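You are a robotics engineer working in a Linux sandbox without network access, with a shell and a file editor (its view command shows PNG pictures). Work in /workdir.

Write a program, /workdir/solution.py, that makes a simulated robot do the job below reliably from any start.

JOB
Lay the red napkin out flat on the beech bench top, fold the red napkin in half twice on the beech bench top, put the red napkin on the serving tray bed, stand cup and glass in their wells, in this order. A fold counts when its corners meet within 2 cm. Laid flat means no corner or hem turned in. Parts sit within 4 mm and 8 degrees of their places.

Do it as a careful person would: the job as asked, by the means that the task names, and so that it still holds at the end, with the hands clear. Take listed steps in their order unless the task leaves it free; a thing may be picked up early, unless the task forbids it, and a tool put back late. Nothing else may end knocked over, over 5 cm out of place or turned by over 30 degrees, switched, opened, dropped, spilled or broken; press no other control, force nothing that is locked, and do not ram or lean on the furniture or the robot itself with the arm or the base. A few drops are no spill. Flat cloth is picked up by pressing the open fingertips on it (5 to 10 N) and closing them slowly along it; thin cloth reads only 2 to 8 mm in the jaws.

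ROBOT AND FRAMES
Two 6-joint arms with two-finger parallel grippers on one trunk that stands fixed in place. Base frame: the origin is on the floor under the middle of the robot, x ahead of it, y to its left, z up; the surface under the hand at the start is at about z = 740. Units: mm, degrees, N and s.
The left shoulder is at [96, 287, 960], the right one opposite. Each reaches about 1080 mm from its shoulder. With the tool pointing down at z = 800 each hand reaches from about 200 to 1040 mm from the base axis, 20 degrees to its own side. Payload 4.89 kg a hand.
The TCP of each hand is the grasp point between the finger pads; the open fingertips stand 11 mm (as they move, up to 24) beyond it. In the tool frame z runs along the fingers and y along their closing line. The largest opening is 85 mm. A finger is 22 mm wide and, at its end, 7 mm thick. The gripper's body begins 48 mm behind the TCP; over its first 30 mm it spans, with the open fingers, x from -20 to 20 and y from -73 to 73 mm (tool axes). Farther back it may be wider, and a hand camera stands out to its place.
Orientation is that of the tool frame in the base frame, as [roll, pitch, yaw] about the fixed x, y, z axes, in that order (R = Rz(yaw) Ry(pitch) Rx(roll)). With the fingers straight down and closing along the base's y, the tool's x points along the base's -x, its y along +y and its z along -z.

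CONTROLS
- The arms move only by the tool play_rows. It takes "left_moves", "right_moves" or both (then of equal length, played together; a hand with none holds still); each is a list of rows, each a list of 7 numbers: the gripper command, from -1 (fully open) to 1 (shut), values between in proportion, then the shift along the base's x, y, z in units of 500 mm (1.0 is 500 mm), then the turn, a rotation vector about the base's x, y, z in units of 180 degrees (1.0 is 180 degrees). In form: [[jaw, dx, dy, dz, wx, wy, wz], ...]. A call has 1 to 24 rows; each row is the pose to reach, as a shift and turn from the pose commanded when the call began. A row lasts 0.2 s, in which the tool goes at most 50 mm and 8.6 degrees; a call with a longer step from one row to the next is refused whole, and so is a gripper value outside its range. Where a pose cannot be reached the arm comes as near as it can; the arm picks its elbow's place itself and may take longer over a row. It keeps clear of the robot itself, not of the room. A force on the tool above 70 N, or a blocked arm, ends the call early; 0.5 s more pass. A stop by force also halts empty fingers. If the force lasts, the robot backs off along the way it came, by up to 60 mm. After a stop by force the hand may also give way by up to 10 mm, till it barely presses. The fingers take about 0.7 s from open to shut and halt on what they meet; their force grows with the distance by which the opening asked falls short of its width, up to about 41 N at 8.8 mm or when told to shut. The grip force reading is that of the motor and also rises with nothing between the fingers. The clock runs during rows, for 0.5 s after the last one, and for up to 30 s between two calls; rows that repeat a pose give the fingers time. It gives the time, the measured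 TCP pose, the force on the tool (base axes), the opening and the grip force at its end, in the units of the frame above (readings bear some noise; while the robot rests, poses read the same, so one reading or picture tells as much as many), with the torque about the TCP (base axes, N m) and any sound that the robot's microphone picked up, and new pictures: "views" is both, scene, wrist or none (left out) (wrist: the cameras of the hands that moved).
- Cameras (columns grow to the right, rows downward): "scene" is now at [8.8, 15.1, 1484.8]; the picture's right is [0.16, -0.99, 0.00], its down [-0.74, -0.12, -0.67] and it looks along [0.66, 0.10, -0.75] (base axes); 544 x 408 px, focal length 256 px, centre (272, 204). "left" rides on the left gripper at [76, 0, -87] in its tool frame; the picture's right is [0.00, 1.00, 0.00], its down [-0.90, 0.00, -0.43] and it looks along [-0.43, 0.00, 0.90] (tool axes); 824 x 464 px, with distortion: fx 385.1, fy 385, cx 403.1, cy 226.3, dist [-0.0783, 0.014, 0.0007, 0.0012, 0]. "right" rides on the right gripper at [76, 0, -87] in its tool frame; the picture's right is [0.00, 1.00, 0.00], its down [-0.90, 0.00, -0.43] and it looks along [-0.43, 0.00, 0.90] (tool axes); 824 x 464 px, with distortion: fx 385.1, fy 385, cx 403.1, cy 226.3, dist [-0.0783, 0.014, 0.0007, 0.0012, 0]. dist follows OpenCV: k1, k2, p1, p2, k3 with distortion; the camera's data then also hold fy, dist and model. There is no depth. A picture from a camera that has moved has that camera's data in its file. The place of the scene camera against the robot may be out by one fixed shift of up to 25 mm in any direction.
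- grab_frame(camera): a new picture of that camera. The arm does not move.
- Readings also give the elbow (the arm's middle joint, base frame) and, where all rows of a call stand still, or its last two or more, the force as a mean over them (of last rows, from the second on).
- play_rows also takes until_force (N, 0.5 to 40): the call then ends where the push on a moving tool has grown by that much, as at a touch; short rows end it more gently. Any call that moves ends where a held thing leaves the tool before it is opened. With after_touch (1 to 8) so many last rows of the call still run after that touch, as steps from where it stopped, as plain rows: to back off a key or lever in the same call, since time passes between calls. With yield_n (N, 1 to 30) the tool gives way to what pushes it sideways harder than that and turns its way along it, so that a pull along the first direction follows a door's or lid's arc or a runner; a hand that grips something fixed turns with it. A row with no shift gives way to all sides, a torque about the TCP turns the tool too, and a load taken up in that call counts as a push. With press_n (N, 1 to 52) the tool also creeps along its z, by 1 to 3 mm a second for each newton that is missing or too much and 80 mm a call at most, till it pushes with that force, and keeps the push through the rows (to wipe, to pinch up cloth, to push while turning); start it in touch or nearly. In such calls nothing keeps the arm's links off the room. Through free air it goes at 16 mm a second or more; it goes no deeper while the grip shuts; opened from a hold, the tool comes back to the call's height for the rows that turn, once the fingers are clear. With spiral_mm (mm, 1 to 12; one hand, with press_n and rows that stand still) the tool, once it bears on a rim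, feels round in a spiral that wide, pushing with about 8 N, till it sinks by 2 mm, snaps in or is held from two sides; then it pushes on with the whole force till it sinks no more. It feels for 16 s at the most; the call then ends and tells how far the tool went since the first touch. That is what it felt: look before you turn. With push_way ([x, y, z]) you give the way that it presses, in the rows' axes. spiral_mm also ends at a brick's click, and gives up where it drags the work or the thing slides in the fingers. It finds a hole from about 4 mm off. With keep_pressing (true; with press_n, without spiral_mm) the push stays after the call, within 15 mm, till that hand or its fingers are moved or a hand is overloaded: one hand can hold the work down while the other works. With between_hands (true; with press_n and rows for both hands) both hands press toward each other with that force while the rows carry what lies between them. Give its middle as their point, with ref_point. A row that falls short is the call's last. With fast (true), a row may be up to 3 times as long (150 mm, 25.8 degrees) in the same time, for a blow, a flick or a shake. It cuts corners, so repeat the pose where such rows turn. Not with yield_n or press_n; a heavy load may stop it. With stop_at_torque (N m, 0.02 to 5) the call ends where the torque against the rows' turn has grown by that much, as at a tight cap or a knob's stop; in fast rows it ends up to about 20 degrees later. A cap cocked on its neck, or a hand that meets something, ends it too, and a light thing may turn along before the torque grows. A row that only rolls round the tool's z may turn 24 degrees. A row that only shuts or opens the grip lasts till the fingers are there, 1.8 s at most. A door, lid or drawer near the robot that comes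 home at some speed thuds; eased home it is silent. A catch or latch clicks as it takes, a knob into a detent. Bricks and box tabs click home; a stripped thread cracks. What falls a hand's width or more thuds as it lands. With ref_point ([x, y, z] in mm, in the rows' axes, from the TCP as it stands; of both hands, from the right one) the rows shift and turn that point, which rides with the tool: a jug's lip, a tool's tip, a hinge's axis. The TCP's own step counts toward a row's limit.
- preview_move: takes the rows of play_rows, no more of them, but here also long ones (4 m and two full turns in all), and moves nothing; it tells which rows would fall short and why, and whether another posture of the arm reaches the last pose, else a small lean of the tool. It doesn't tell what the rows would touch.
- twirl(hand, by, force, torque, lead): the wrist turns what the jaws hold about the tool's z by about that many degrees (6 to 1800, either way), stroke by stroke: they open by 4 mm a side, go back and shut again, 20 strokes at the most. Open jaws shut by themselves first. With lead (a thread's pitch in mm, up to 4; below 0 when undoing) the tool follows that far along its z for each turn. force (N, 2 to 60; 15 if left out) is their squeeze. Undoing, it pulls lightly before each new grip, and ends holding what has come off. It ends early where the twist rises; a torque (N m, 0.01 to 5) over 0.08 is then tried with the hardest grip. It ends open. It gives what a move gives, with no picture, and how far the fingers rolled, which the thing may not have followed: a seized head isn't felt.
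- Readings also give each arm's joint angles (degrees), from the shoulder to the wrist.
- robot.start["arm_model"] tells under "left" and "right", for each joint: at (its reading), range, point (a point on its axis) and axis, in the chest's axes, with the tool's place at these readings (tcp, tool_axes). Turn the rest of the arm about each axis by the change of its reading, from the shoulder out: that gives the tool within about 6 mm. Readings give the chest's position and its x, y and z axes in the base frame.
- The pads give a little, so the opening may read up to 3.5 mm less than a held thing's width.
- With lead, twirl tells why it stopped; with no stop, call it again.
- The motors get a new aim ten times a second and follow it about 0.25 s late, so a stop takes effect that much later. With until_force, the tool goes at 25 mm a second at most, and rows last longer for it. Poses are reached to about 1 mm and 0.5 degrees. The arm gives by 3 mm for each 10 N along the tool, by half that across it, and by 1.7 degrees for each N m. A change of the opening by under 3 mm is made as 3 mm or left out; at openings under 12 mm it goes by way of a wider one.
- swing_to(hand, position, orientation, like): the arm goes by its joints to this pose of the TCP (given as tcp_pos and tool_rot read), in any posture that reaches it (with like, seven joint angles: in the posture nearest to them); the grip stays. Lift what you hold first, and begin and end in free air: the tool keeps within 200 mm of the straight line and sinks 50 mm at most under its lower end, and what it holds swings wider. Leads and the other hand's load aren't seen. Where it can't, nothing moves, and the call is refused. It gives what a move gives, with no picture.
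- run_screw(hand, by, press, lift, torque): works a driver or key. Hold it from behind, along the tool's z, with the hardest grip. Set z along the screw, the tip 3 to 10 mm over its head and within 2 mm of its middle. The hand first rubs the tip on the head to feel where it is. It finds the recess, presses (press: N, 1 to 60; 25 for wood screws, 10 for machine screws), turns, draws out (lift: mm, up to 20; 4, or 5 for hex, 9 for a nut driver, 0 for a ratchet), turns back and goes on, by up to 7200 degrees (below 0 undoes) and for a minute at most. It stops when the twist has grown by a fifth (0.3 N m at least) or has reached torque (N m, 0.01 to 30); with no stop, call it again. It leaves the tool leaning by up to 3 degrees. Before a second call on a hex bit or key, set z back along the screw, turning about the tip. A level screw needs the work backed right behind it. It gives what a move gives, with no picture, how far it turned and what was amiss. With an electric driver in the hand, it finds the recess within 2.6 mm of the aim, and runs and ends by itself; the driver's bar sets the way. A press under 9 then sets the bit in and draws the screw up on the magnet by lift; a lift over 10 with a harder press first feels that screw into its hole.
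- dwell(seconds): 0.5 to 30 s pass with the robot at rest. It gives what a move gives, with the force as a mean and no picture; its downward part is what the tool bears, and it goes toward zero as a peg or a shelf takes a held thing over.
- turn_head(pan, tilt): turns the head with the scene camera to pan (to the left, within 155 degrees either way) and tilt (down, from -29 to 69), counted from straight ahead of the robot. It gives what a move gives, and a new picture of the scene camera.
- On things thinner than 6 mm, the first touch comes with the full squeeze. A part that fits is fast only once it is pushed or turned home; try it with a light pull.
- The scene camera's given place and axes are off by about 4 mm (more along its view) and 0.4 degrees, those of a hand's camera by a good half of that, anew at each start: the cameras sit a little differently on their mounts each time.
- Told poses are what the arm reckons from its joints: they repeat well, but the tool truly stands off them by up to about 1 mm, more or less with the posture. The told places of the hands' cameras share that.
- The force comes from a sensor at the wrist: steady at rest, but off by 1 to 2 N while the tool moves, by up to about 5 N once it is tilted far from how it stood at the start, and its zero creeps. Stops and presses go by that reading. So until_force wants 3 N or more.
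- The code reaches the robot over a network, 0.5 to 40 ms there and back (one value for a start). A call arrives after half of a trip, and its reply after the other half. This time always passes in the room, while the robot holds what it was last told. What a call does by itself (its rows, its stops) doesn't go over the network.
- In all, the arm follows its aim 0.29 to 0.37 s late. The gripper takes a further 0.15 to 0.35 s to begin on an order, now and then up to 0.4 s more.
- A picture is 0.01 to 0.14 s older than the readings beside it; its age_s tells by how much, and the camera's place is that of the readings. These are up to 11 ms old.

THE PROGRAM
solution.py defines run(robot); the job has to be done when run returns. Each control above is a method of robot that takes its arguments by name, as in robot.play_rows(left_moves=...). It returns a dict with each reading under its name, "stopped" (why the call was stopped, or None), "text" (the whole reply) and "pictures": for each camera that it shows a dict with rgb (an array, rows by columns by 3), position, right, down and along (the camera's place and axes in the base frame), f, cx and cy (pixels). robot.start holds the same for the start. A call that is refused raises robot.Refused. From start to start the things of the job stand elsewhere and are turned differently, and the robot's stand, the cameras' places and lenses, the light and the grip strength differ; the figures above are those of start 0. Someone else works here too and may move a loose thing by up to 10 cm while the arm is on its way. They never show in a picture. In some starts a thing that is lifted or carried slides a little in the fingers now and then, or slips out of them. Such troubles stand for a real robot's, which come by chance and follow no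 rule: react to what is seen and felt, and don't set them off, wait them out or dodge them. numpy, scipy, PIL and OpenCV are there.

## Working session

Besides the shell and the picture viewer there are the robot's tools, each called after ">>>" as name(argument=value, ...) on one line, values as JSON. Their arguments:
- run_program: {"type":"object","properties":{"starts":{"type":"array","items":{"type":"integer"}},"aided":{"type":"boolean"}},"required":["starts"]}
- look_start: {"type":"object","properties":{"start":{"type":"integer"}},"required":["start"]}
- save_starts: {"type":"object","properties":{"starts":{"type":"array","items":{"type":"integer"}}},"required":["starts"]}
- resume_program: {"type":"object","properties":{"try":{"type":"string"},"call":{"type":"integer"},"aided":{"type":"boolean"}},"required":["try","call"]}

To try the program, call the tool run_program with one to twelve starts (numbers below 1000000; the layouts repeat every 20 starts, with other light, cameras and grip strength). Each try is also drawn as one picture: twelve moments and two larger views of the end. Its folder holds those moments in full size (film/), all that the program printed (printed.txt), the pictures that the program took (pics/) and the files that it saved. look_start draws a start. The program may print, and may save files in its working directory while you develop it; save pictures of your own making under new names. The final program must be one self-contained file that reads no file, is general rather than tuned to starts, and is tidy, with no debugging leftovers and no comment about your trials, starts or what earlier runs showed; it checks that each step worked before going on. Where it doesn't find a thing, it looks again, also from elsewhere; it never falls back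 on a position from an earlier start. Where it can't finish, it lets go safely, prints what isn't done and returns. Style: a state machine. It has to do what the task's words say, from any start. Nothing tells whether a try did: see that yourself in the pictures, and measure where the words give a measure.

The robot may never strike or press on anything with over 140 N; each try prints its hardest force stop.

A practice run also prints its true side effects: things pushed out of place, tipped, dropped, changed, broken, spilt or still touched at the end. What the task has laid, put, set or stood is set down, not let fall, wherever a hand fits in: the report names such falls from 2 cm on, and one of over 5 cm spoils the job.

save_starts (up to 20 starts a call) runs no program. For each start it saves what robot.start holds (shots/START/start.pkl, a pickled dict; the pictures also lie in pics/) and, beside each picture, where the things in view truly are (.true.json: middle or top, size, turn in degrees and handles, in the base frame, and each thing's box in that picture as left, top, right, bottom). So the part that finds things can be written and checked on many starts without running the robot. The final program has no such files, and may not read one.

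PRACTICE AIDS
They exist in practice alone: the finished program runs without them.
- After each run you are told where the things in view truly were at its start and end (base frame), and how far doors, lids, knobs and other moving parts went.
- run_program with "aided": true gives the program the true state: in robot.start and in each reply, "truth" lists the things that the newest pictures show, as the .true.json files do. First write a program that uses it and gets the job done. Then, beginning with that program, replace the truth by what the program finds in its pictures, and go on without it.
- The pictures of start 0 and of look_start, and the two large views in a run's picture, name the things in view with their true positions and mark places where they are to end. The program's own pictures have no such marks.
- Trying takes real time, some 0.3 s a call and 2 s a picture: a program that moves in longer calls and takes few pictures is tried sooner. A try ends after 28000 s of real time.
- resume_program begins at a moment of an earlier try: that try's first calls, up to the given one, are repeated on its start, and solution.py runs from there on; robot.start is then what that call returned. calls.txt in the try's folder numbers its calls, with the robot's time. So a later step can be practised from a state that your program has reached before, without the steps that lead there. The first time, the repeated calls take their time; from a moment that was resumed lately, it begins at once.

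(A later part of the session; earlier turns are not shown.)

View /workdir/dev/m.png

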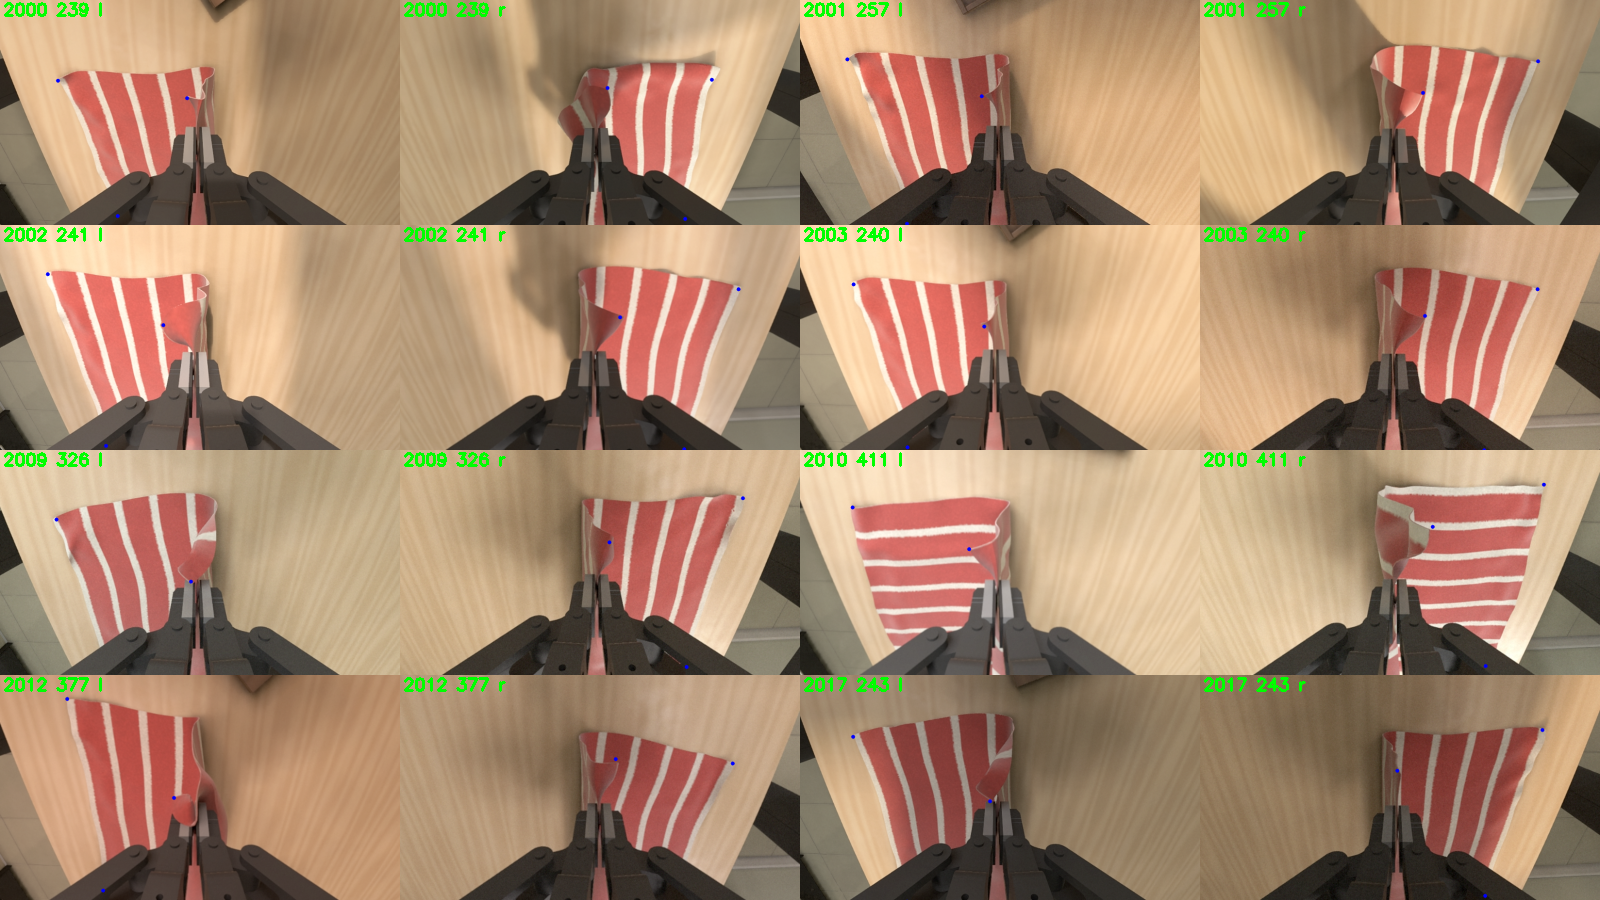

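```bash
cd /workdir; ls; wc -l src/*.py; cat src/a_motion.py
```

```text
__pycache__
build.sh
dev
pics
runs
shots
solution.py
src
src_bak1
src_bak2
src_bak3
start0
   350 src/a_motion.py
   421 src/b_vision.py
   375 src/c_plan.py
   368 src/d_skills.py
    29 src/dev.py
   417 src/e_job.py
    52 src/x_base.py
    21 src/x_c1.py
    34 src/x_common.py
     5 src/x_e1.py
    27 src/x_e2.py
     6 src/x_e3.py
    13 src/x_e4.py
     8 src/x_e5.py
    12 src/x_e6.py
    17 src/x_f1.py
    11 src/x_f2.py
     8 src/x_f3.py
    19 src/x_f4.py
     4 src/x_f5.py
    18 src/x_f6.py
    17 src/x_g1.py
    16 src/x_g2.py
    15 src/x_g3.py
    10 src/x_go.py
    44 src/x_h.py
    17 src/x_i1.py
    42 src/x_k.py
     2 src/x_k1.py
     2 src/x_k2.py
    36 src/x_m1.py
    39 src/x_n.py
    36 src/x_o.py
    15 src/x_p1.py
    15 src/x_p2.py
    54 src/x_q.py
    58 src/x_r.py
    67 src/x_s.py
    21 src/x_s1.py
    46 src/x_t.py
    26 src/x_u.py
    35 src/x_v.py
    45 src/x_w.py
    20 src/x_y.py
    51 src/x_z.py
    21 src/x_z1.py
  2965 total
import collections
import contextlib
import itertools

import cv2
import numpy as np
from scipy import ndimage, optimize
from scipy.spatial.distance import cdist
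from scipy.spatial.transform import Rotation

HANDS = ("left", "right")
SIDE = {"left": 1, "right": -1}
BENCH_Z = 740.0
TIP = 24.0          # from the TCP to the ends of the shut fingers
OPEN = 85.0
NAPKIN = 350.0      # the length of its hems
HOVER = 60.0        # from where the fingers come down on cloth
UP = np.array([0.0, 0.0, 1.0])


class Setback(Exception):
    """A step did not work; the state machine looks again and decides anew."""


class Missed(Setback):
    """A pinch came up empty and has been opened again."""


# ------------------------------------------------------------------ geometry

def unit(v):
    v = np.asarray(v, float)
    return v / max(np.linalg.norm(v), 1e-9)


def norm(v):
    return float(np.linalg.norm(v))


def bearing(v):
    return float(np.degrees(np.arctan2(v[1], v[0])))


def heading(degrees):
    return np.array([np.cos(np.radians(degrees)), np.sin(np.radians(degrees))])


def left_of(v):
    return np.array([-v[1], v[0]])


def wrap(degrees, period=360.0):
    return (degrees + period / 2) % period - period / 2


def other(hand):
    return HANDS[hand == "left"]


def pose(xy, height, yaw, lean=(0.0, 0.0)):
    """A hand's pose: where the shut fingertips are (height over the bench), the way its
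    camera faces (the jaws close across it), and the degrees the fingertips swing along x and y."""
    return np.array([xy[0], xy[1], BENCH_Z + height, yaw, lean[0], lean[1]], float)


def shifted(p, xy=(0.0, 0.0), up=0.0):
    return p + [xy[0], xy[1], up, 0, 0, 0]


def at_height(p, height):
    return shifted(p, up=BENCH_Z + height - p[2])


def height_of(p):
    return p[2] - BENCH_Z


def middle_of(poses):
    return np.mean([p[:2] for p in poses.values()], axis=0)


def ways_through(stances):
    """For each hand its poses, from a list of both hands' poses."""
    return {h: [stance[h] for stance in stances] for h in stances[0]}


def turned(v, degrees):
    c, s = heading(degrees)
    return c * v + s * left_of(v)


def tool_axes(p):
    c, s = heading(p[3])
    upright = np.array([[-c, -s, 0.0], [-s, c, 0.0], [0.0, 0.0, -1.0]])
    return cv2.Rodrigues(np.radians([p[5], -p[4], 0.0]))[0] @ upright


# ------------------------------------------------------------------ the arms' shape

class Arm:
    """Where the links of one arm stand for a pose of its hand."""
    UPPER, FORE, OFFSET, WRIST, TOOL = 425.0, 392.0, 134.0, 100.0, 242.0
    SILL_Z, SILL_DEPTH = 960.0, 65.0
    walls = np.array([np.inf, np.inf])      # behind the bench and to its left, once it has been seen

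    def __init__(self, hand, p):
        self.side, self.p, self.axes = SIDE[hand], p, tool_axes(p)
        self.base = self.base_of(hand)
        z = self.axes[:, 2]
        self.wrist = p[:3] - (TIP + self.TOOL) * z
        out = (self.wrist - self.base)[:2]
        self.azimuth = bearing(out) + self.side * np.degrees(
            np.arcsin(min(1.0, self.OFFSET / norm(out))))
        c, s = heading(self.azimuth)
        self.ahead, self.across = np.array([c, s, 0.0]), np.array([-s, c, 0.0])
        self.knuckle = unit([-z[2] * c, -z[2] * s, z[0] * c + z[1] * s])
        end = self.wrist - self.WRIST * self.knuckle - self.base
        self.span = np.array([end @ self.ahead, end[2]])
        roll = bearing([-self.axes[:, 0] @ self.knuckle, self.axes[:, 1] @ -self.knuckle])
        self.roll = p[3] - self.azimuth + wrap(roll - p[3] + self.azimuth)

    @staticmethod
    def base_of(hand):
        return np.array([60.0, 420.0 * SIDE[hand], 960.0])

    def spare_reach(self):
        return min(self.UPPER + self.FORE - 8 - norm(self.span), self.span[0] - 170)

    def is_reachable(self):
        return self.spare_reach() >= 0 and abs(self.roll) <= 171 and self.clears_walls()

    def is_possible(self):
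        """Whether the pose is reachable with the gripper's body and camera well above the bench."""
        x, y, z = self.axes[2]
        lowest = min(80 * x - 125 * z - 20 * abs(y) - 32, -80 * z - 52 * abs(y) - 20)
        return height_of(self.p) + lowest > 16 and self.is_reachable()

    def clears_walls(self):
        if np.all(self.wrist[:2] < self.walls - 330):
            return True
        centres, radii = self.spheres()
        room = self.walls - centres[:, :2] - radii[:, None]
        room[np.abs(centres[:, 2] - self.SILL_Z) < radii + 45, 1] -= self.SILL_DEPTH
        return room.min() > 15

    def spheres(self):
        """Centres and radii of balls that together cover the forearm, wrist, gripper and camera."""
        x, y, z = self.axes.T
        d = min(norm(self.span), self.UPPER + self.FORE)
        rise = bearing(self.span) + np.degrees(np.arccos(np.clip(
            (d * d + self.UPPER ** 2 - self.FORE ** 2) / (2 * d * self.UPPER), -1, 1)))
        c, s = heading(rise)
        elbow = self.base + self.UPPER * (c * self.ahead + s * UP)
        inward = -self.side * self.across
        end = self.base + self.span[0] * self.ahead + self.span[1] * UP
        joint, tip = end + self.OFFSET * inward, self.p[:3]
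        rods = [(elbow, elbow + 150 * inward, 60, 4), (elbow, end, 46, 10),
                (end - 25 * inward, joint, 44, 5), (joint - 25 * self.knuckle, self.wrist, 44, 4),
                (self.wrist - 25 * z, tip - 115 * z, 44, 6),
                (tip - 80 * z - 52 * y, tip - 80 * z + 52 * y, 24, 4),
                (tip - 40 * z - 35 * y, tip - 40 * z + 35 * y, 18, 3),
                (tip - 125 * z + 80 * x - 20 * y, tip - 125 * z + 80 * x + 20 * y, 32, 2)]
        centres = [a + (b - a) * np.linspace(0, 1, n)[:, None] for a, b, _, n in rods]
        return np.vstack(centres), np.concatenate([[r] * n for _, _, r, n in rods])


def clearance(left, right):
    (a, ra), (b, rb) = Arm("left", left).spheres(), Arm("right", right).spheres()
    return float((cdist(a, b) - ra[:, None] - rb).min())


def room_beside(hand, p, poses):
    """The clearance between the arms with this hand at p and the other one where poses has it."""
    return clearance(**{**poses, hand: p})


def within_reach(hand, p, most=40.0):
    """The pose itself, or with the fingers swung as far as the arm needs to get there and keep off the wall."""
    swings = np.arange(0.0, most + 1, 4.0)[:, None]
    out = p[:2] - Arm.base_of(hand)[:2]
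    reaching = p + swings * np.r_[0, 0, 0, 0, unit(out) * np.sign(norm(out) - 500)]
    p = next((q for q in reaching if Arm(hand, q).spare_reach() >= 6), p)
    return next((q for q in p + swings * [0, 0, 0, 0, 0, 1] if Arm(hand, q).clears_walls()), p)


def nearest_yaw(hand, p, period=360.0, prefer=None):
    """The same grip, turned by whole periods so that the wrist stays within its range."""
    middle = Arm(hand, p).azimuth
    yaws = [y for y in p[3] + period * np.arange(-8, 9) if abs(y - middle) <= 162]
    prefer = middle if prefer is None else prefer
    q = p.copy()
    q[3] = min(yaws, key=lambda y: abs(y - prefer)) if yaws else middle + wrap(p[3] - middle)
    return q


def looking_down(xy, height, yaw, back=12.0):
    """The pose that holds the hand's camera at this height over xy, with the fingers swung back out of its view."""
    p = pose(xy, height, yaw, -back * heading(yaw))
    p[:3] -= tool_axes(p) @ [76.0, 0.0, -87.0 - TIP]
    return p


# ------------------------------------------------------------------ moving

class Hands:
    """Moves both hands along straight legs, after checking reach and the room between the arms."""
    ROOM, TRAVEL_HEIGHT = 15.0, 120.0
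    REST = {h: pose((430, 480 * SIDE[h]), 320, 0) for h in HANDS}

    def __init__(self, robot):
        self.robot, self.reading = robot, dict(robot.start)
        self.jaw = {h: min(self.gap(h), OPEN) if self.gap(h) > 12 else 0.0 for h in HANDS}
        self.holding = {h: None for h in HANDS}
        self.mounting = {h: np.zeros(4) for h in HANDS}

    def call(self, control, **arguments):
        try:
            reply = getattr(self.robot, control)(**arguments)
        except self.robot.Refused as refusal:
            raise Setback(f"refused: {refusal}") from None
        self.reading.update(reply)
        return reply

    def gap(self, hand):
        return self.reading[hand + "_finger_gap"]

    def force(self, hand):
        return np.array(self.reading[hand + "_force"], float)

    def pose(self, hand):
        axes = Rotation.from_euler("xyz", self.reading[hand + "_tool_rot"], degrees=True).as_matrix()
        z = axes[:, 2]
        lean = unit(z[:2]) * np.degrees(np.arccos(np.clip(-z[2], -1, 1)))
        upright = cv2.Rodrigues(np.radians([-lean[1], lean[0], 0.0]))[0] @ axes
        p = np.r_[self.reading[hand + "_tcp_pos"] + TIP * z, bearing(-upright[:, 0]), lean]
        arm = Arm(hand, p)
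        p[3] += wrap(arm.roll) - arm.roll
        return p

    def poses(self):
        return {h: self.pose(h) for h in HANDS}

    def picture(self, hand):
        picture = Picture(self.call("grab_frame", camera=hand)["pictures"][hand], self.mounting[hand])
        picture.hide_fingers(self.gap(hand))
        picture.hide_arm(Arm(other(hand), self.pose(other(hand))))
        return picture

    @staticmethod
    def rows(start, ways, step):
        """For each hand the poses, row by row, that lead from start through its waypoints."""
        rows, last = {h: [] for h in ways}, dict(start)
        for goals in zip(*ways.values()):
            changes = {h: goal - last[h] for h, goal in zip(ways, goals)}
            count = int(np.ceil(max(max((norm(c[:3]) + 0.42 * norm(c[4:])) / step,
                                        (abs(c[3]) + norm(c[4:])) / 7.5, 1) for c in changes.values())))
            for h, change in changes.items():
                rows[h] += [last[h] + change * k / count for k in range(1, count + 1)]
                last[h] = rows[h][-1]
        return rows

    @classmethod
    def is_free(cls, start, ways, step=45.0, test=Arm.is_possible):
        rows = cls.rows(start, ways, step)
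        least = min(cls.ROOM, clearance(start["left"], start["right"]) - 1)
        for poses in zip(*rows.values()):
            now = {**start, **dict(zip(rows, poses))}
            if not all(norm(now[h] - start[h]) < 25 or test(Arm(h, now[h])) for h in rows):
                return False
            if clearance(now["left"], now["right"]) < least:
                return False
        return True

    def play(self, rows, gaps, **options):
        """Plays rows of poses and openings; tells whether a touch ended them."""
        total = len(next(iter(rows.values())))
        for first in range(0, total, 24):
            moves = {}
            for h in rows:
                now = self.pose(h)
                axes = tool_axes(now)
                moves[h + "_moves"] = []
                for p, gap in zip(rows[h][first:first + 24], gaps[h][first:first + 24]):
                    goal = tool_axes(p)
                    shift = (p[:3] - TIP * goal[:, 2]) - (now[:3] - TIP * axes[:, 2])
                    turn = Rotation.from_matrix(goal @ axes.T).as_rotvec()
                    moves[h + "_moves"].append([1 - 2 * gap / OPEN, *shift / 500, *turn / np.pi])
                    self.jaw[h] = gap
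            reply = self.call("play_rows", **moves, **options)
            if reply["stopped"] and "until_force" in options:
                return True
            if "left the tool" in str(reply["stopped"]) and not any(self.holding.values()):
                rest = first + np.argmin(sum(cdist([self.pose(h)], rows[h][first:first + 24]) for h in rows))
                return self.play(*[{h: part[h][rest:] for h in rows} for part in (rows, gaps)], **options)
            if reply["stopped"]:
                raise Setback(f"stopped: {reply['stopped']}")
            if any(norm(self.pose(h)[:2] - rows[h][:first + 24][-1][:2]) > 15 for h in rows):
                raise Setback("a hand fell short of its aim")
        return False

    def move(self, ways, step=42.0, gap=None, short=False, **options):
        """Takes each hand named in ways through its list of poses; a short move up or down is always made."""
        start = self.poses()
        if not short and not self.is_free(start, ways):
            log('NOT FREE', start, ways)  #dev
            raise Setback("the way is out of reach or too near the other arm")
        rows = self.rows(start, ways, step)
        gaps = {h: [self.jaw[h] if gap is None else gap] * len(rows[h]) for h in rows}
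        return self.play(rows, gaps, **options)

    def overhead(self, hand, first, last, bend):
        """Up, across and down; with a bend, the arm swings round at its first or its last reach."""
        ends = [at_height(p, max(height_of(p), self.TRAVEL_HEIGHT)) for p in (first, last)]
        if bend is not None:
            base, via = Arm.base_of(hand)[:2], np.mean(ends, axis=0)
            via[:2] = base + norm(ends[bend][:2] - base) * unit(ends[1 - bend][:2] - base)
            ends.insert(1, via)
        return [within_reach(hand, p) for p in ends] + [last]

    def route(self, goals, start=None):
        """The moves that take empty hands to their goals, high over the bench; None if there are none."""
        start = start or self.poses()
        idle = {h: self.REST[h] for h in HANDS if h not in goals and not self.holding[h]}
        rests = {h: self.REST[h] for h in goals}
        singly = [{h: goal} for h, goal in goals.items()]
        orders = [[goals], [{**goals, **idle}], [idle, goals], singly, singly[::-1],
                  [{**rests, **idle}, goals], [rests, *singly], [rests, *singly[::-1]]]
        for bend, order in itertools.product((None, 0, 1), orders):
            now, moves = dict(start), []
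            for stage in filter(None, order):
                moves.append({h: self.overhead(h, now[h], goal, bend) for h, goal in stage.items()})
                if not self.is_free(now, moves[-1]):
                    break
                now.update(stage)
            else:
                return moves
        return None

    def travel(self, goals, gap=OPEN):
        moves = self.route(goals)
        if moves is None:
            log('NO ROUTE', self.poses(), goals)  #dev
            raise Setback("no free way for the hands")
        for ways in moves:
            self.move(ways, step=48.0, gap=gap)

    def grip(self, hands, openings, **options):
        """Runs the jaws through these openings where the hands stand."""
        return self.play({h: [self.pose(h)] * len(openings) for h in hands},
                         {h: list(openings) for h in hands}, **options)
```

```bash
cd /workdir; cat src/e_job.py
```

```text
# ------------------------------------------------------------------ the state machine

class Job(Worker):
    """Each state is a method that does one step and returns the next state."""
    MOST_SETBACKS, MOST_STEPS, MOST_SECONDS = 14, 120, 2400

    def __init__(self, robot):
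        super().__init__(robot)
        self.calibrated = set()
        self.surveys = self.picks = self.relays = self.mends = self.folds = self.nudges = 0
        self.swept = self.napkin_served = False
        self.cloth = self.quad = self.doubling = self.strip_goal = self.page = None
        self.closed_corner = heading(0)

    def run(self, state):
        setbacks = 0
        for _ in range(self.MOST_STEPS):
            log('==', state.__name__, self.hands.reading['time_s'])  #dev
            if state.__name__ == V.get('stop') or self.hands.reading['time_s'] > V.get('limit', 2000) or setbacks > V.get('setbacks', 99): break  #dev
            try:
                state = state()
            except Setback as setback:
                print(f"{state.__name__}: {setback}")
                log('SETBACK', setback)  #dev
                setbacks += 1
                if isinstance(setback, Missed) and self.misses < 3:
                    state = state if any(self.hands.holding.values()) else self.look_at_napkin
                else:
                    state = self.recover
            if state is None or setbacks > self.MOST_SETBACKS or self.hands.reading["time_s"] > self.MOST_SECONDS:
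                break
        self.finish()

    def finish(self):
        try:
            self.let_go()
            self.hands.travel(Hands.REST)
        except Setback as setback:
            print(f"finish: {setback}")
        undone = [what for what, done in (
            ("fold the napkin twice", self.folds == 2), ("put the napkin on the tray", self.napkin_served),
            ("stand the cup in its well", self.cup.served), ("stand the glass in its well", self.glass.served))
            if not done]
        print("Not done: " + "; ".join(undone) if undone else "Done.")

    def recover(self):
        if "napkin" in self.hands.holding.values() and self.folds < 2:
            self.folds = 0
        self.misses = 0
        self.let_go()
        return self.survey

    def survey(self):
        """Looks over the whole bench with both hands, each time from other places, and finds everything on it."""
        hands, pictures = self.hands, []
        ahead, *sides = ((0, 450, -170), (30, 350, -230), (-20, 410, -100))[self.surveys % 3]
        self.surveys += 1
        for x, back in ((510 + ahead, 25), (630 + ahead, 0)):
            hands.travel({h: looking_down((x, y), 480, 0, back) for h, y in zip(HANDS, sides)})
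            pictures += [hands.picture(h) for h in HANDS]
        bench = self.layout.bench if self.layout else Bench(pictures)
        Arm.walls = bench.high
        self.layout = Layout(bench, Tray.find(pictures, bench), (self.cup, self.glass))
        self.cloth = Cloth(pictures, bench, bench.grid(3.0))
        self.napkin_xy = self.cloth.centre
        grid = bench.grid(1.5)
        points = grid.points()
        allowed = ((bench.depth(points) > 15) * (self.cloth.grid.sample(np.float32(self.cloth.mask), points) < 0.5)
                   * np.where(self.layout.tray.distance(points) < 0, 0.7, 1.0))
        for vessel in (self.cup, self.glass):
            if vessel.xy is None:
                vessel.xy = vessel.search(pictures, grid, allowed)
                if vessel.xy is None:
                    raise Setback(f"the {vessel.name} was not found")
                vessel.parked = False
                vessel.floor = 0.0 if self.layout.tray.distance(vessel.xy) > 0 else 10.0
            allowed *= np.linalg.norm(points - vessel.xy, axis=-1) > 45
        log('layout', bench.low, bench.high, self.layout.tray.centre, self.layout.tray.yaw, self.cup.xy, self.glass.xy, self.napkin_xy, self.layout.workplace())  #dev
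        return self.prepare

    def prepare(self):
        """Calibrates each hand's camera once, and then goes on with whatever is still to do."""
        glass = self.glass
        if "left" not in self.calibrated:
            try:
                self.locate_tray()
            except Setback:
                self.layout.tray = Tray(self.layout.tray.centre, self.layout.tray.yaw + 180)
                self.locate_tray()
            self.calibrate("left", self.layout.tray.at(glass.well), Tray.HEIGHT, glass.trace_well)
            self.calibrated.add("left")
        if "right" not in self.calibrated:
            near, glass.xy = glass.xy, None
            glass.xy = self.calibrate("right", near, glass.height, glass.trace)
            self.calibrated.add("right")
        if self.napkin_served:
            return self.serve_vessel
        return self.clear_workplace

    def clear_workplace(self):
        """Stands the cup and the glass aside, where the left hand can fetch them later."""
        in_the_way = [v for v in self.layout.vessels
                      if not v.parked and (v.floor > 0 or norm(v.xy - self.layout.workplace()) < 480)]
        for vessel in sorted(in_the_way, key=lambda v: norm(v.xy - Arm.base_of("left")[:2])):
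            self.locate(vessel)
            for hand in HANDS:
                way = self.parking_way(hand, vessel, self.cloth)
                if way is not None:
                    self.move_vessel(hand, vessel, way, 0.0)
                    vessel.parked = hand == "left"
                    return self.clear_workplace
        if in_the_way:
            raise Setback("no way to stand the cup and the glass aside")
        return self.look_at_napkin

    def look_at_napkin(self):
        if self.folds == 2 and self.layout.tray.distance(self.napkin_xy) < -40:
            return self.check_served
        return (self.inspect, self.check_first_fold, self.check_second_fold)[self.folds]

    # --- laying the napkin flat

    def inspect(self):
        """Decides from the napkin's outline whether it lies flat, and else how to get it so."""
        self.folds = 0
        self.cloth = self.see_napkin()
        quad = self.quad = Quad(self.cloth)
        share, shortest, bluntest = quad.area / NAPKIN ** 2, quad.sides.min(), quad.bluntness.max()
        log('quad share', round(share, 3), 'sides', quad.sides, 'diag', quad.diagonals, 'blunt', quad.bluntness, 'dents', quad.dents, 'corners', quad.corners.round().tolist())  #dev
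        truth(self.hands, 'inspected')  #dev
        swept, self.swept = self.swept, False
        if share > 0.95 and quad.dents.max() < 24 and self.layout.room(quad.corners).min() > 0:
            slack = min(self.mends, 4)
            if share > 0.98 - 0.004 * slack and shortest > NAPKIN - 18 - 3 * slack and bluntest < 7.5 + slack:
                return self.first_fold
            if bluntest > 7.5 and not swept:
                return self.smooth_corners
            self.mends += 1
        if share > 0.55 and self.relays < 6:
            return self.relay
        self.relays = 0
        return self.open_heap

    def open_heap(self):
        """Lifts the heap by the ends of one of its sides, first that with a loose flap, and lays it down."""
        cloth, tips = self.cloth, self.quad.tips
        flap = cloth.flap() if self.picks == 0 else None
        a, b = flap or max(zip(tips, np.roll(tips, -1, 0)), key=lambda ends: (
            min(norm(ends[0] - ends[1]), 330) - 100 * unit(np.mean(ends, axis=0) - cloth.centre) @ self.laid_toward))
        if norm(b - a) < (175 if flap else 205):
            return self.draw_out
        along = unit(b - a)
        inward = left_of(along) * np.sign(left_of(along) @ (cloth.centre - a))
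        points = [cloth.border(end + way * 24 * along, inward) + 13 * inward for end, way in ((a, 1), (b, -1))]
        if flap:
            points[0] = a - 18 * cloth.outward(a)
        upright = [grips for grips in pairs_of_grips(*points) if max(norm(p[4:]) for p in grips.values()) < 9]
        grips, plan = self.plan_pair(upright[:4], lambda grips: FROM_A_HEAP.plan(
            self.layout, grips, grips, [bearing(inward), bearing(-inward)], [0, 180]))
        if plan is None:
            shift, turn = self.layout.workplace() - cloth.centre, wrap(90 - bearing(along), 180)
            if norm(shift) < 40 and abs(turn) < 20:
                return self.draw_out
            self.slide(cloth.centre + 30 * unit(shift), shift, turn, self.layout.level(cloth.centre), cloth)
            return self.inspect
        log('heap ends', a, b, plan.centre, bearing(plan.forward), bearing(-inward))  #dev
        self.pinch(grips, 42, expected=cloth)
        self.picks += 1
        self.lay(plan, taut=NAPKIN - 15 if flap else None)
        self.release(HANDS, 46)
        return self.inspect

    def draw_out(self):
        """Lifts a small heap with one hand, a folded one by its open corner, and lays it down at full length."""
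        cloth = self.cloth
        tip = cloth.outline[np.argmin(cloth.outline @ self.closed_corner)]
        outward = cloth.outward(tip)
        self.picks += 1
        self.closed_corner = turned(self.closed_corner, 90)
        for h, grip in self.single_grips(tip - 30 * outward, left_of(outward)):
            start = {**Hands.REST, h: at_height(grip, HOVER)}
            plan = FROM_A_TIP.plan(self.layout, {h: grip}, start, None, [90, -90])
            if plan and self.hands.route(start) is not None:
                self.hands.travel(start)
                self.pinch({h: grip}, 40, expected=cloth)
                self.lay(plan)
                self.release([h], 46)
                self.laid_toward = np.zeros(2)
                return self.inspect
        raise Setback("no way to lift the napkin")

    def relay(self):
        """Takes the best hem, rather the one that trailed last, and lays the napkin down afresh, the same side up."""
        quad = self.quad
        flaws = quad.bluntness + np.roll(quad.bluntness, -1) + quad.dents / 2 + np.abs(quad.sides - NAPKIN) / 3
        flaws -= [20 * left_of(quad.along(k)) @ self.laid_toward for k in range(4)]

        def near_hem_in_reach(centre, forward):
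            inward = heading(wrap(bearing(forward), 90))
            options = pairs_of_grips(*[centre - 175 * inward + way * 135 * left_of(inward) for way in (1, -1)])
            return bool(options) and max(norm(p[4:]) for p in options[0].values()) < 9

        for k in np.argsort(flaws):
            options = hem_grips(quad, k, np.roll(np.maximum(quad.bluntness - 4, 0), -k))
            grips, plan = self.plan_pair(options, lambda grips: FROM_A_HEM.plan(
                self.layout, grips, grips, [bearing(quad.along(k)) - 90], [0, 180], near_hem_in_reach))
            if plan:
                log('relay side', k, flaws, plan.centre, bearing(plan.forward))  #dev
                self.pinch(grips, 40, expected=self.cloth)
                self.relays += 1
                self.lay(plan, taut=norm(grips["left"][:2] - grips["right"][:2]) + NAPKIN + 2 - quad.sides[k])
                self.release(HANDS, 40)
                return self.inspect
        return self.open_heap

    def smooth_corners(self):
        self.swept = True
        for corner in self.quad.corners[self.quad.bluntness > 7.5]:
            self.sweep(corner, unit(corner - self.quad.centre))
        return self.inspect

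    # --- folding

    def first_fold(self):
        """Takes the near hem and doubles the napkin."""
        hands, quad = self.hands, self.quad
        self.doubling, self.strip_goal = plan_folds(self.layout)
        near = int(np.argmax([left_of(quad.along(k))[0] for k in range(4)]))
        grips, feasible = self.plan_pair(hem_grips(quad, near), self.doubling.is_feasible)
        if not feasible:
            return self.relay
        log('F1 plan', self.doubling.hem, self.strip_goal.hand, self.strip_goal.near_open, grips)  #dev
        self.pinch(grips, 40, expected=self.cloth)
        lifting, drawing = self.doubling.drawing(grips)
        hands.move(ways_through(lifting), step=35.0)
        hands.call("dwell", seconds=1.5)
        self.check_cloth_held()
        truth(hands, 'hang')  #dev
        self.napkin_xy, self.laid_toward = self.doubling.hem + (NAPKIN / 4, 0), heading(0)
        hands.move(ways_through(drawing), step=25.0)
        self.check_cloth_held()
        truth(hands, 'drawn')  #dev
        corners = {h: self.see_corner(h, self.doubling.corners[h], (1, 0), (0, -SIDE[h])) for h in HANDS}
        landing = self.doubling.landing(hands.poses(), corners)
        hands.move(ways_through(landing[:-1]), step=20.0)
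        hands.move(ways_through(landing[-1:]), step=12.0)
        self.check_cloth_held()
        hands.holding = {h: None for h in HANDS}
        hands.play({h: [shifted(p, up=z) for z in (0, 0, 0, 0, 20, 45)] for h, p in landing[-1].items()},
                   {h: [12, 20, 30, 30, 30, 30] for h in HANDS})
        self.folds, self.nudges = 1, 0
        return self.check_first_fold

    def check_first_fold(self):
        """Layers that are out of line make the strip longer or wider. A good one goes to the bench's edge."""
        edge = self.layout.bench.low[0]
        self.cloth = self.see_napkin(height=380.0, cell=1.0)
        quad = Quad(self.cloth)
        strip = Strip.seen(self.strip_goal.hand, quad, edge)
        self.page = PageTurn(strip, edge)
        log('fold1 lengths', strip.lengths, 'widths', strip.widths, 'share', round(quad.area / NAPKIN ** 2, 3), 'blunt', quad.bluntness, 'dents', quad.dents, 'corners', strip.corners.round().tolist(), 'overhang', round(self.page.overhang), 'slant', round(bearing(strip.along)))  #dev
        truth(self.hands, 'FOLD1')  #dev
        if (np.abs(strip.lengths - NAPKIN - 4).max() > 22 or np.abs(strip.widths - NAPKIN / 2).max() > 15
                or self.nudges > 4):
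            print("check_first_fold: the corners do not meet")
            return self.inspect
        if self.page.is_feasible():
            return self.take_corner
        self.nudges += 1
        self.push(strip.sliding(self.strip_goal)[0], 76.0, 14.0, expected=self.cloth)
        self.napkin_xy = self.strip_goal.centre
        return self.check_first_fold

    def take_corner(self):
        """Slips one finger under the corner that hangs over the edge, and closes the other on it."""
        hands, page = self.hands, self.page
        hand, approach = page.hand, page.approach()
        hands.travel({hand: approach[0], page.helper: at_height(page.pinch, 100)}, gap=page.GAP)
        self.confirm(page.helper, self.cloth)
        self.nudges += 1
        hands.move({hand: approach[1:2]}, short=True)
        if hands.move({hand: approach[2:]}, step=6.0, short=True, until_force=8):
            self.layout.bench.low[0] -= 4
            hands.move({hand: [shifted(hands.pose(hand), (-6, 0)), page.jaws(55, -20), approach[0]]}, short=True)
            raise Missed("the fingers met the bench's edge")
        hands.picture(hand)  #dev
        hands.play({hand: [page.jaws(0, *step) for step in page.CLOSING]}, {hand: [gap for _, gap in page.CLOSING]})
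        show(hands, 'pinched')  #dev
        if hands.gap(hand) < 1.0:
            hands.move({hand: [page.jaws(0, 5)] * 2 + approach[1::-1]}, gap=page.GAP, short=True)
            raise Missed("the fingers closed on nothing")
        hands.holding[hand] = "napkin"
        truth(hands, 'corner')  #dev
        hands.move({hand: [page.held()[hand]]}, short=True)
        return self.second_fold

    def second_fold(self):
        """Pinches the fold with the other hand and turns the near half over onto the far one."""
        hands, page = self.hands, self.page
        self.pinch({page.helper: page.pinch}, 44, force=6.0)
        truth(hands, 'both')  #dev
        stances = page.turning(hands.poses())
        hands.move(ways_through(stances[:-1]), step=25.0, short=True)
        truth(hands, 'near')  #dev
        hands.picture(page.hand)  #dev
        drift = self.drift_of(page.helper, page.strip.far_fold, -page.strip.across, -page.strip.along)
        last = {h: shifted(p, drift) for h, p in stances[-1].items()}
        hands.move(ways_through([last]), step=12.0, short=True)
        truth(hands, 'down')  #dev
        self.check_cloth_held()
        hands.holding = {h: None for h in HANDS}
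        leaving = page.leaving(last)
        hands.play(ways_through(leaving), {h: [12, 22] + [30] * (len(leaving) - 2) for h in HANDS})
        self.napkin_xy = page.strip.centre + NAPKIN / 4 * page.strip.along
        self.folds, self.nudges, self.closed_corner = 2, 0, unit(page.strip.across - page.strip.along)
        return self.press_corner

    def drift_of(self, hand, corner, first, second):
        """How far this corner has been dragged since the napkin was last seen whole; nothing if it is hidden."""
        try:
            drift = self.see_corner(hand, corner, first, second) - self.cloth.corner(corner, first, second)
        except Setback:
            return np.zeros(2)
        log('  drift', drift)  #dev
        return drift * (norm(drift) < 25)

    def press_corner(self):
        """Presses the open corner down, where its layers tend to stand up."""
        self.see_square(0.0)
        tip = self.quad.tips[np.argmin(self.quad.corners @ self.closed_corner)]
        for h, grip in self.single_grips(tip + 17 * self.closed_corner, self.closed_corner)[:1]:
            self.press({h: grip}, 8.0, 4.0, self.cloth, force=10.0)
            self.hands.move({h: [at_height(grip, HOVER)]}, short=True)
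        return self.check_second_fold

    def see_square(self, level):
        """Looks at the folded napkin and tells whether it is a square no larger than its layers in line make it."""
        self.cloth = self.see_napkin(height=320.0, cell=1.0, level=level + 3)
        quad = self.quad = Quad(self.cloth)
        log('fold2 sides', quad.sides, 'share', round(quad.area / NAPKIN ** 2, 3), 'blunt', quad.bluntness, 'dents', quad.dents, 'corners', quad.corners.round().tolist())  #dev
        truth(self.hands, 'SERVED' if level else 'FOLD2')  #dev
        return np.abs(quad.sides - NAPKIN / 2).max() < V.get('tol', 35)

    def check_second_fold(self):
        if self.see_square(0.0):
            return self.serve_napkin
        print("check_second_fold: the corners do not meet")
        return self.inspect

    # --- serving

    def serve_napkin(self):
        """Draws the folded napkin onto the tray's bed by its closed corner, once that points toward the tray."""
        hands, quad = self.hands, self.quad
        self.locate_tray()
        k = int(np.argmax(quad.corners @ self.closed_corner))
        facing = unit(quad.corner(k) - quad.centre)
        spot = quad.tips[k] - V.get('tin', 22) * facing
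        grip, way = plan_tow(self.layout, spot, quad.centre, V.get('most_turn', 130))
        if grip is None:
            centre, direction = tow_start(self.layout, quad.centre, bearing(facing))
            turn = wrap(direction - bearing(facing))
            log('pre-turn', centre - quad.centre, turn)  #dev
            self.slide(quad.centre, centre - quad.centre, turn, 4.0, self.cloth)
            self.closed_corner = heading(direction)
            return self.check_second_fold
        log('tow', len(way), 'turn', round(way[-1][3] - grip[3]))  #dev
        hands.travel({**Hands.REST, "left": at_height(grip, Hands.TRAVEL_HEIGHT)})
        self.pinch({"left": grip}, V.get("top", 56), expected=self.cloth)
        try:
            hands.move({"left": way}, step=25.0)
        finally:
            self.closed_corner = turned(facing, hands.pose("left")[3] - grip[3])
        self.check_cloth_held()
        self.release(["left"], 56)
        self.napkin_xy = self.layout.tray.at(Tray.BED)
        return self.check_served

    def check_served(self):
        """The napkin has to lie, still folded, within the bed's rims."""
        if not self.see_square(Tray.FLOOR):
            print("check_served: the napkin has come undone")
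            return self.inspect
        tray = self.layout.tray
        beyond = np.abs((self.cloth.outline - tray.at(Tray.BED)) @ tray.axes.T).max() - Tray.BED_HALF
        off = self.cloth.centre - tray.at(Tray.BED); log('served off', off, 'along/left', np.array([off @ self.closed_corner, off @ left_of(self.closed_corner)]), 'turn', round(wrap(cv2.minAreaRect(np.float32(self.cloth.outline))[2] - tray.yaw, 90), 1), 'beyond', round(beyond))  #dev
        if beyond > 2 + 4 * self.nudges:
            self.nudges += 1
            return self.serve_napkin
        self.napkin_served = True
        return self.serve_vessel

    def serve_vessel(self):
        """Stands the cup, and then the glass, in its well."""
        vessel = next((v for v in (self.cup, self.glass) if not v.served), None)
        if vessel is None:
            return None
        if vessel.floor == 0:
            self.locate_tray()
        well = self.layout.tray.at(vessel.well)
        self.locate(vessel, ["left"])
        way = self.carry_way("left", vessel, well, self.cloth)
        if way is None:
            raise Setback(f"no way to carry the {vessel.name}")
        self.move_vessel("left", vessel, way, Tray.FLOOR)
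        self.locate(vessel, ["left"])
        log('vessel off', vessel.xy - well)  #dev
        vessel.served = norm(vessel.xy - well) < 3
        return self.serve_vessel


def run(robot):
    V.update(variant())  #dev
    job = Job(robot)
    job.run(job.survey)
```

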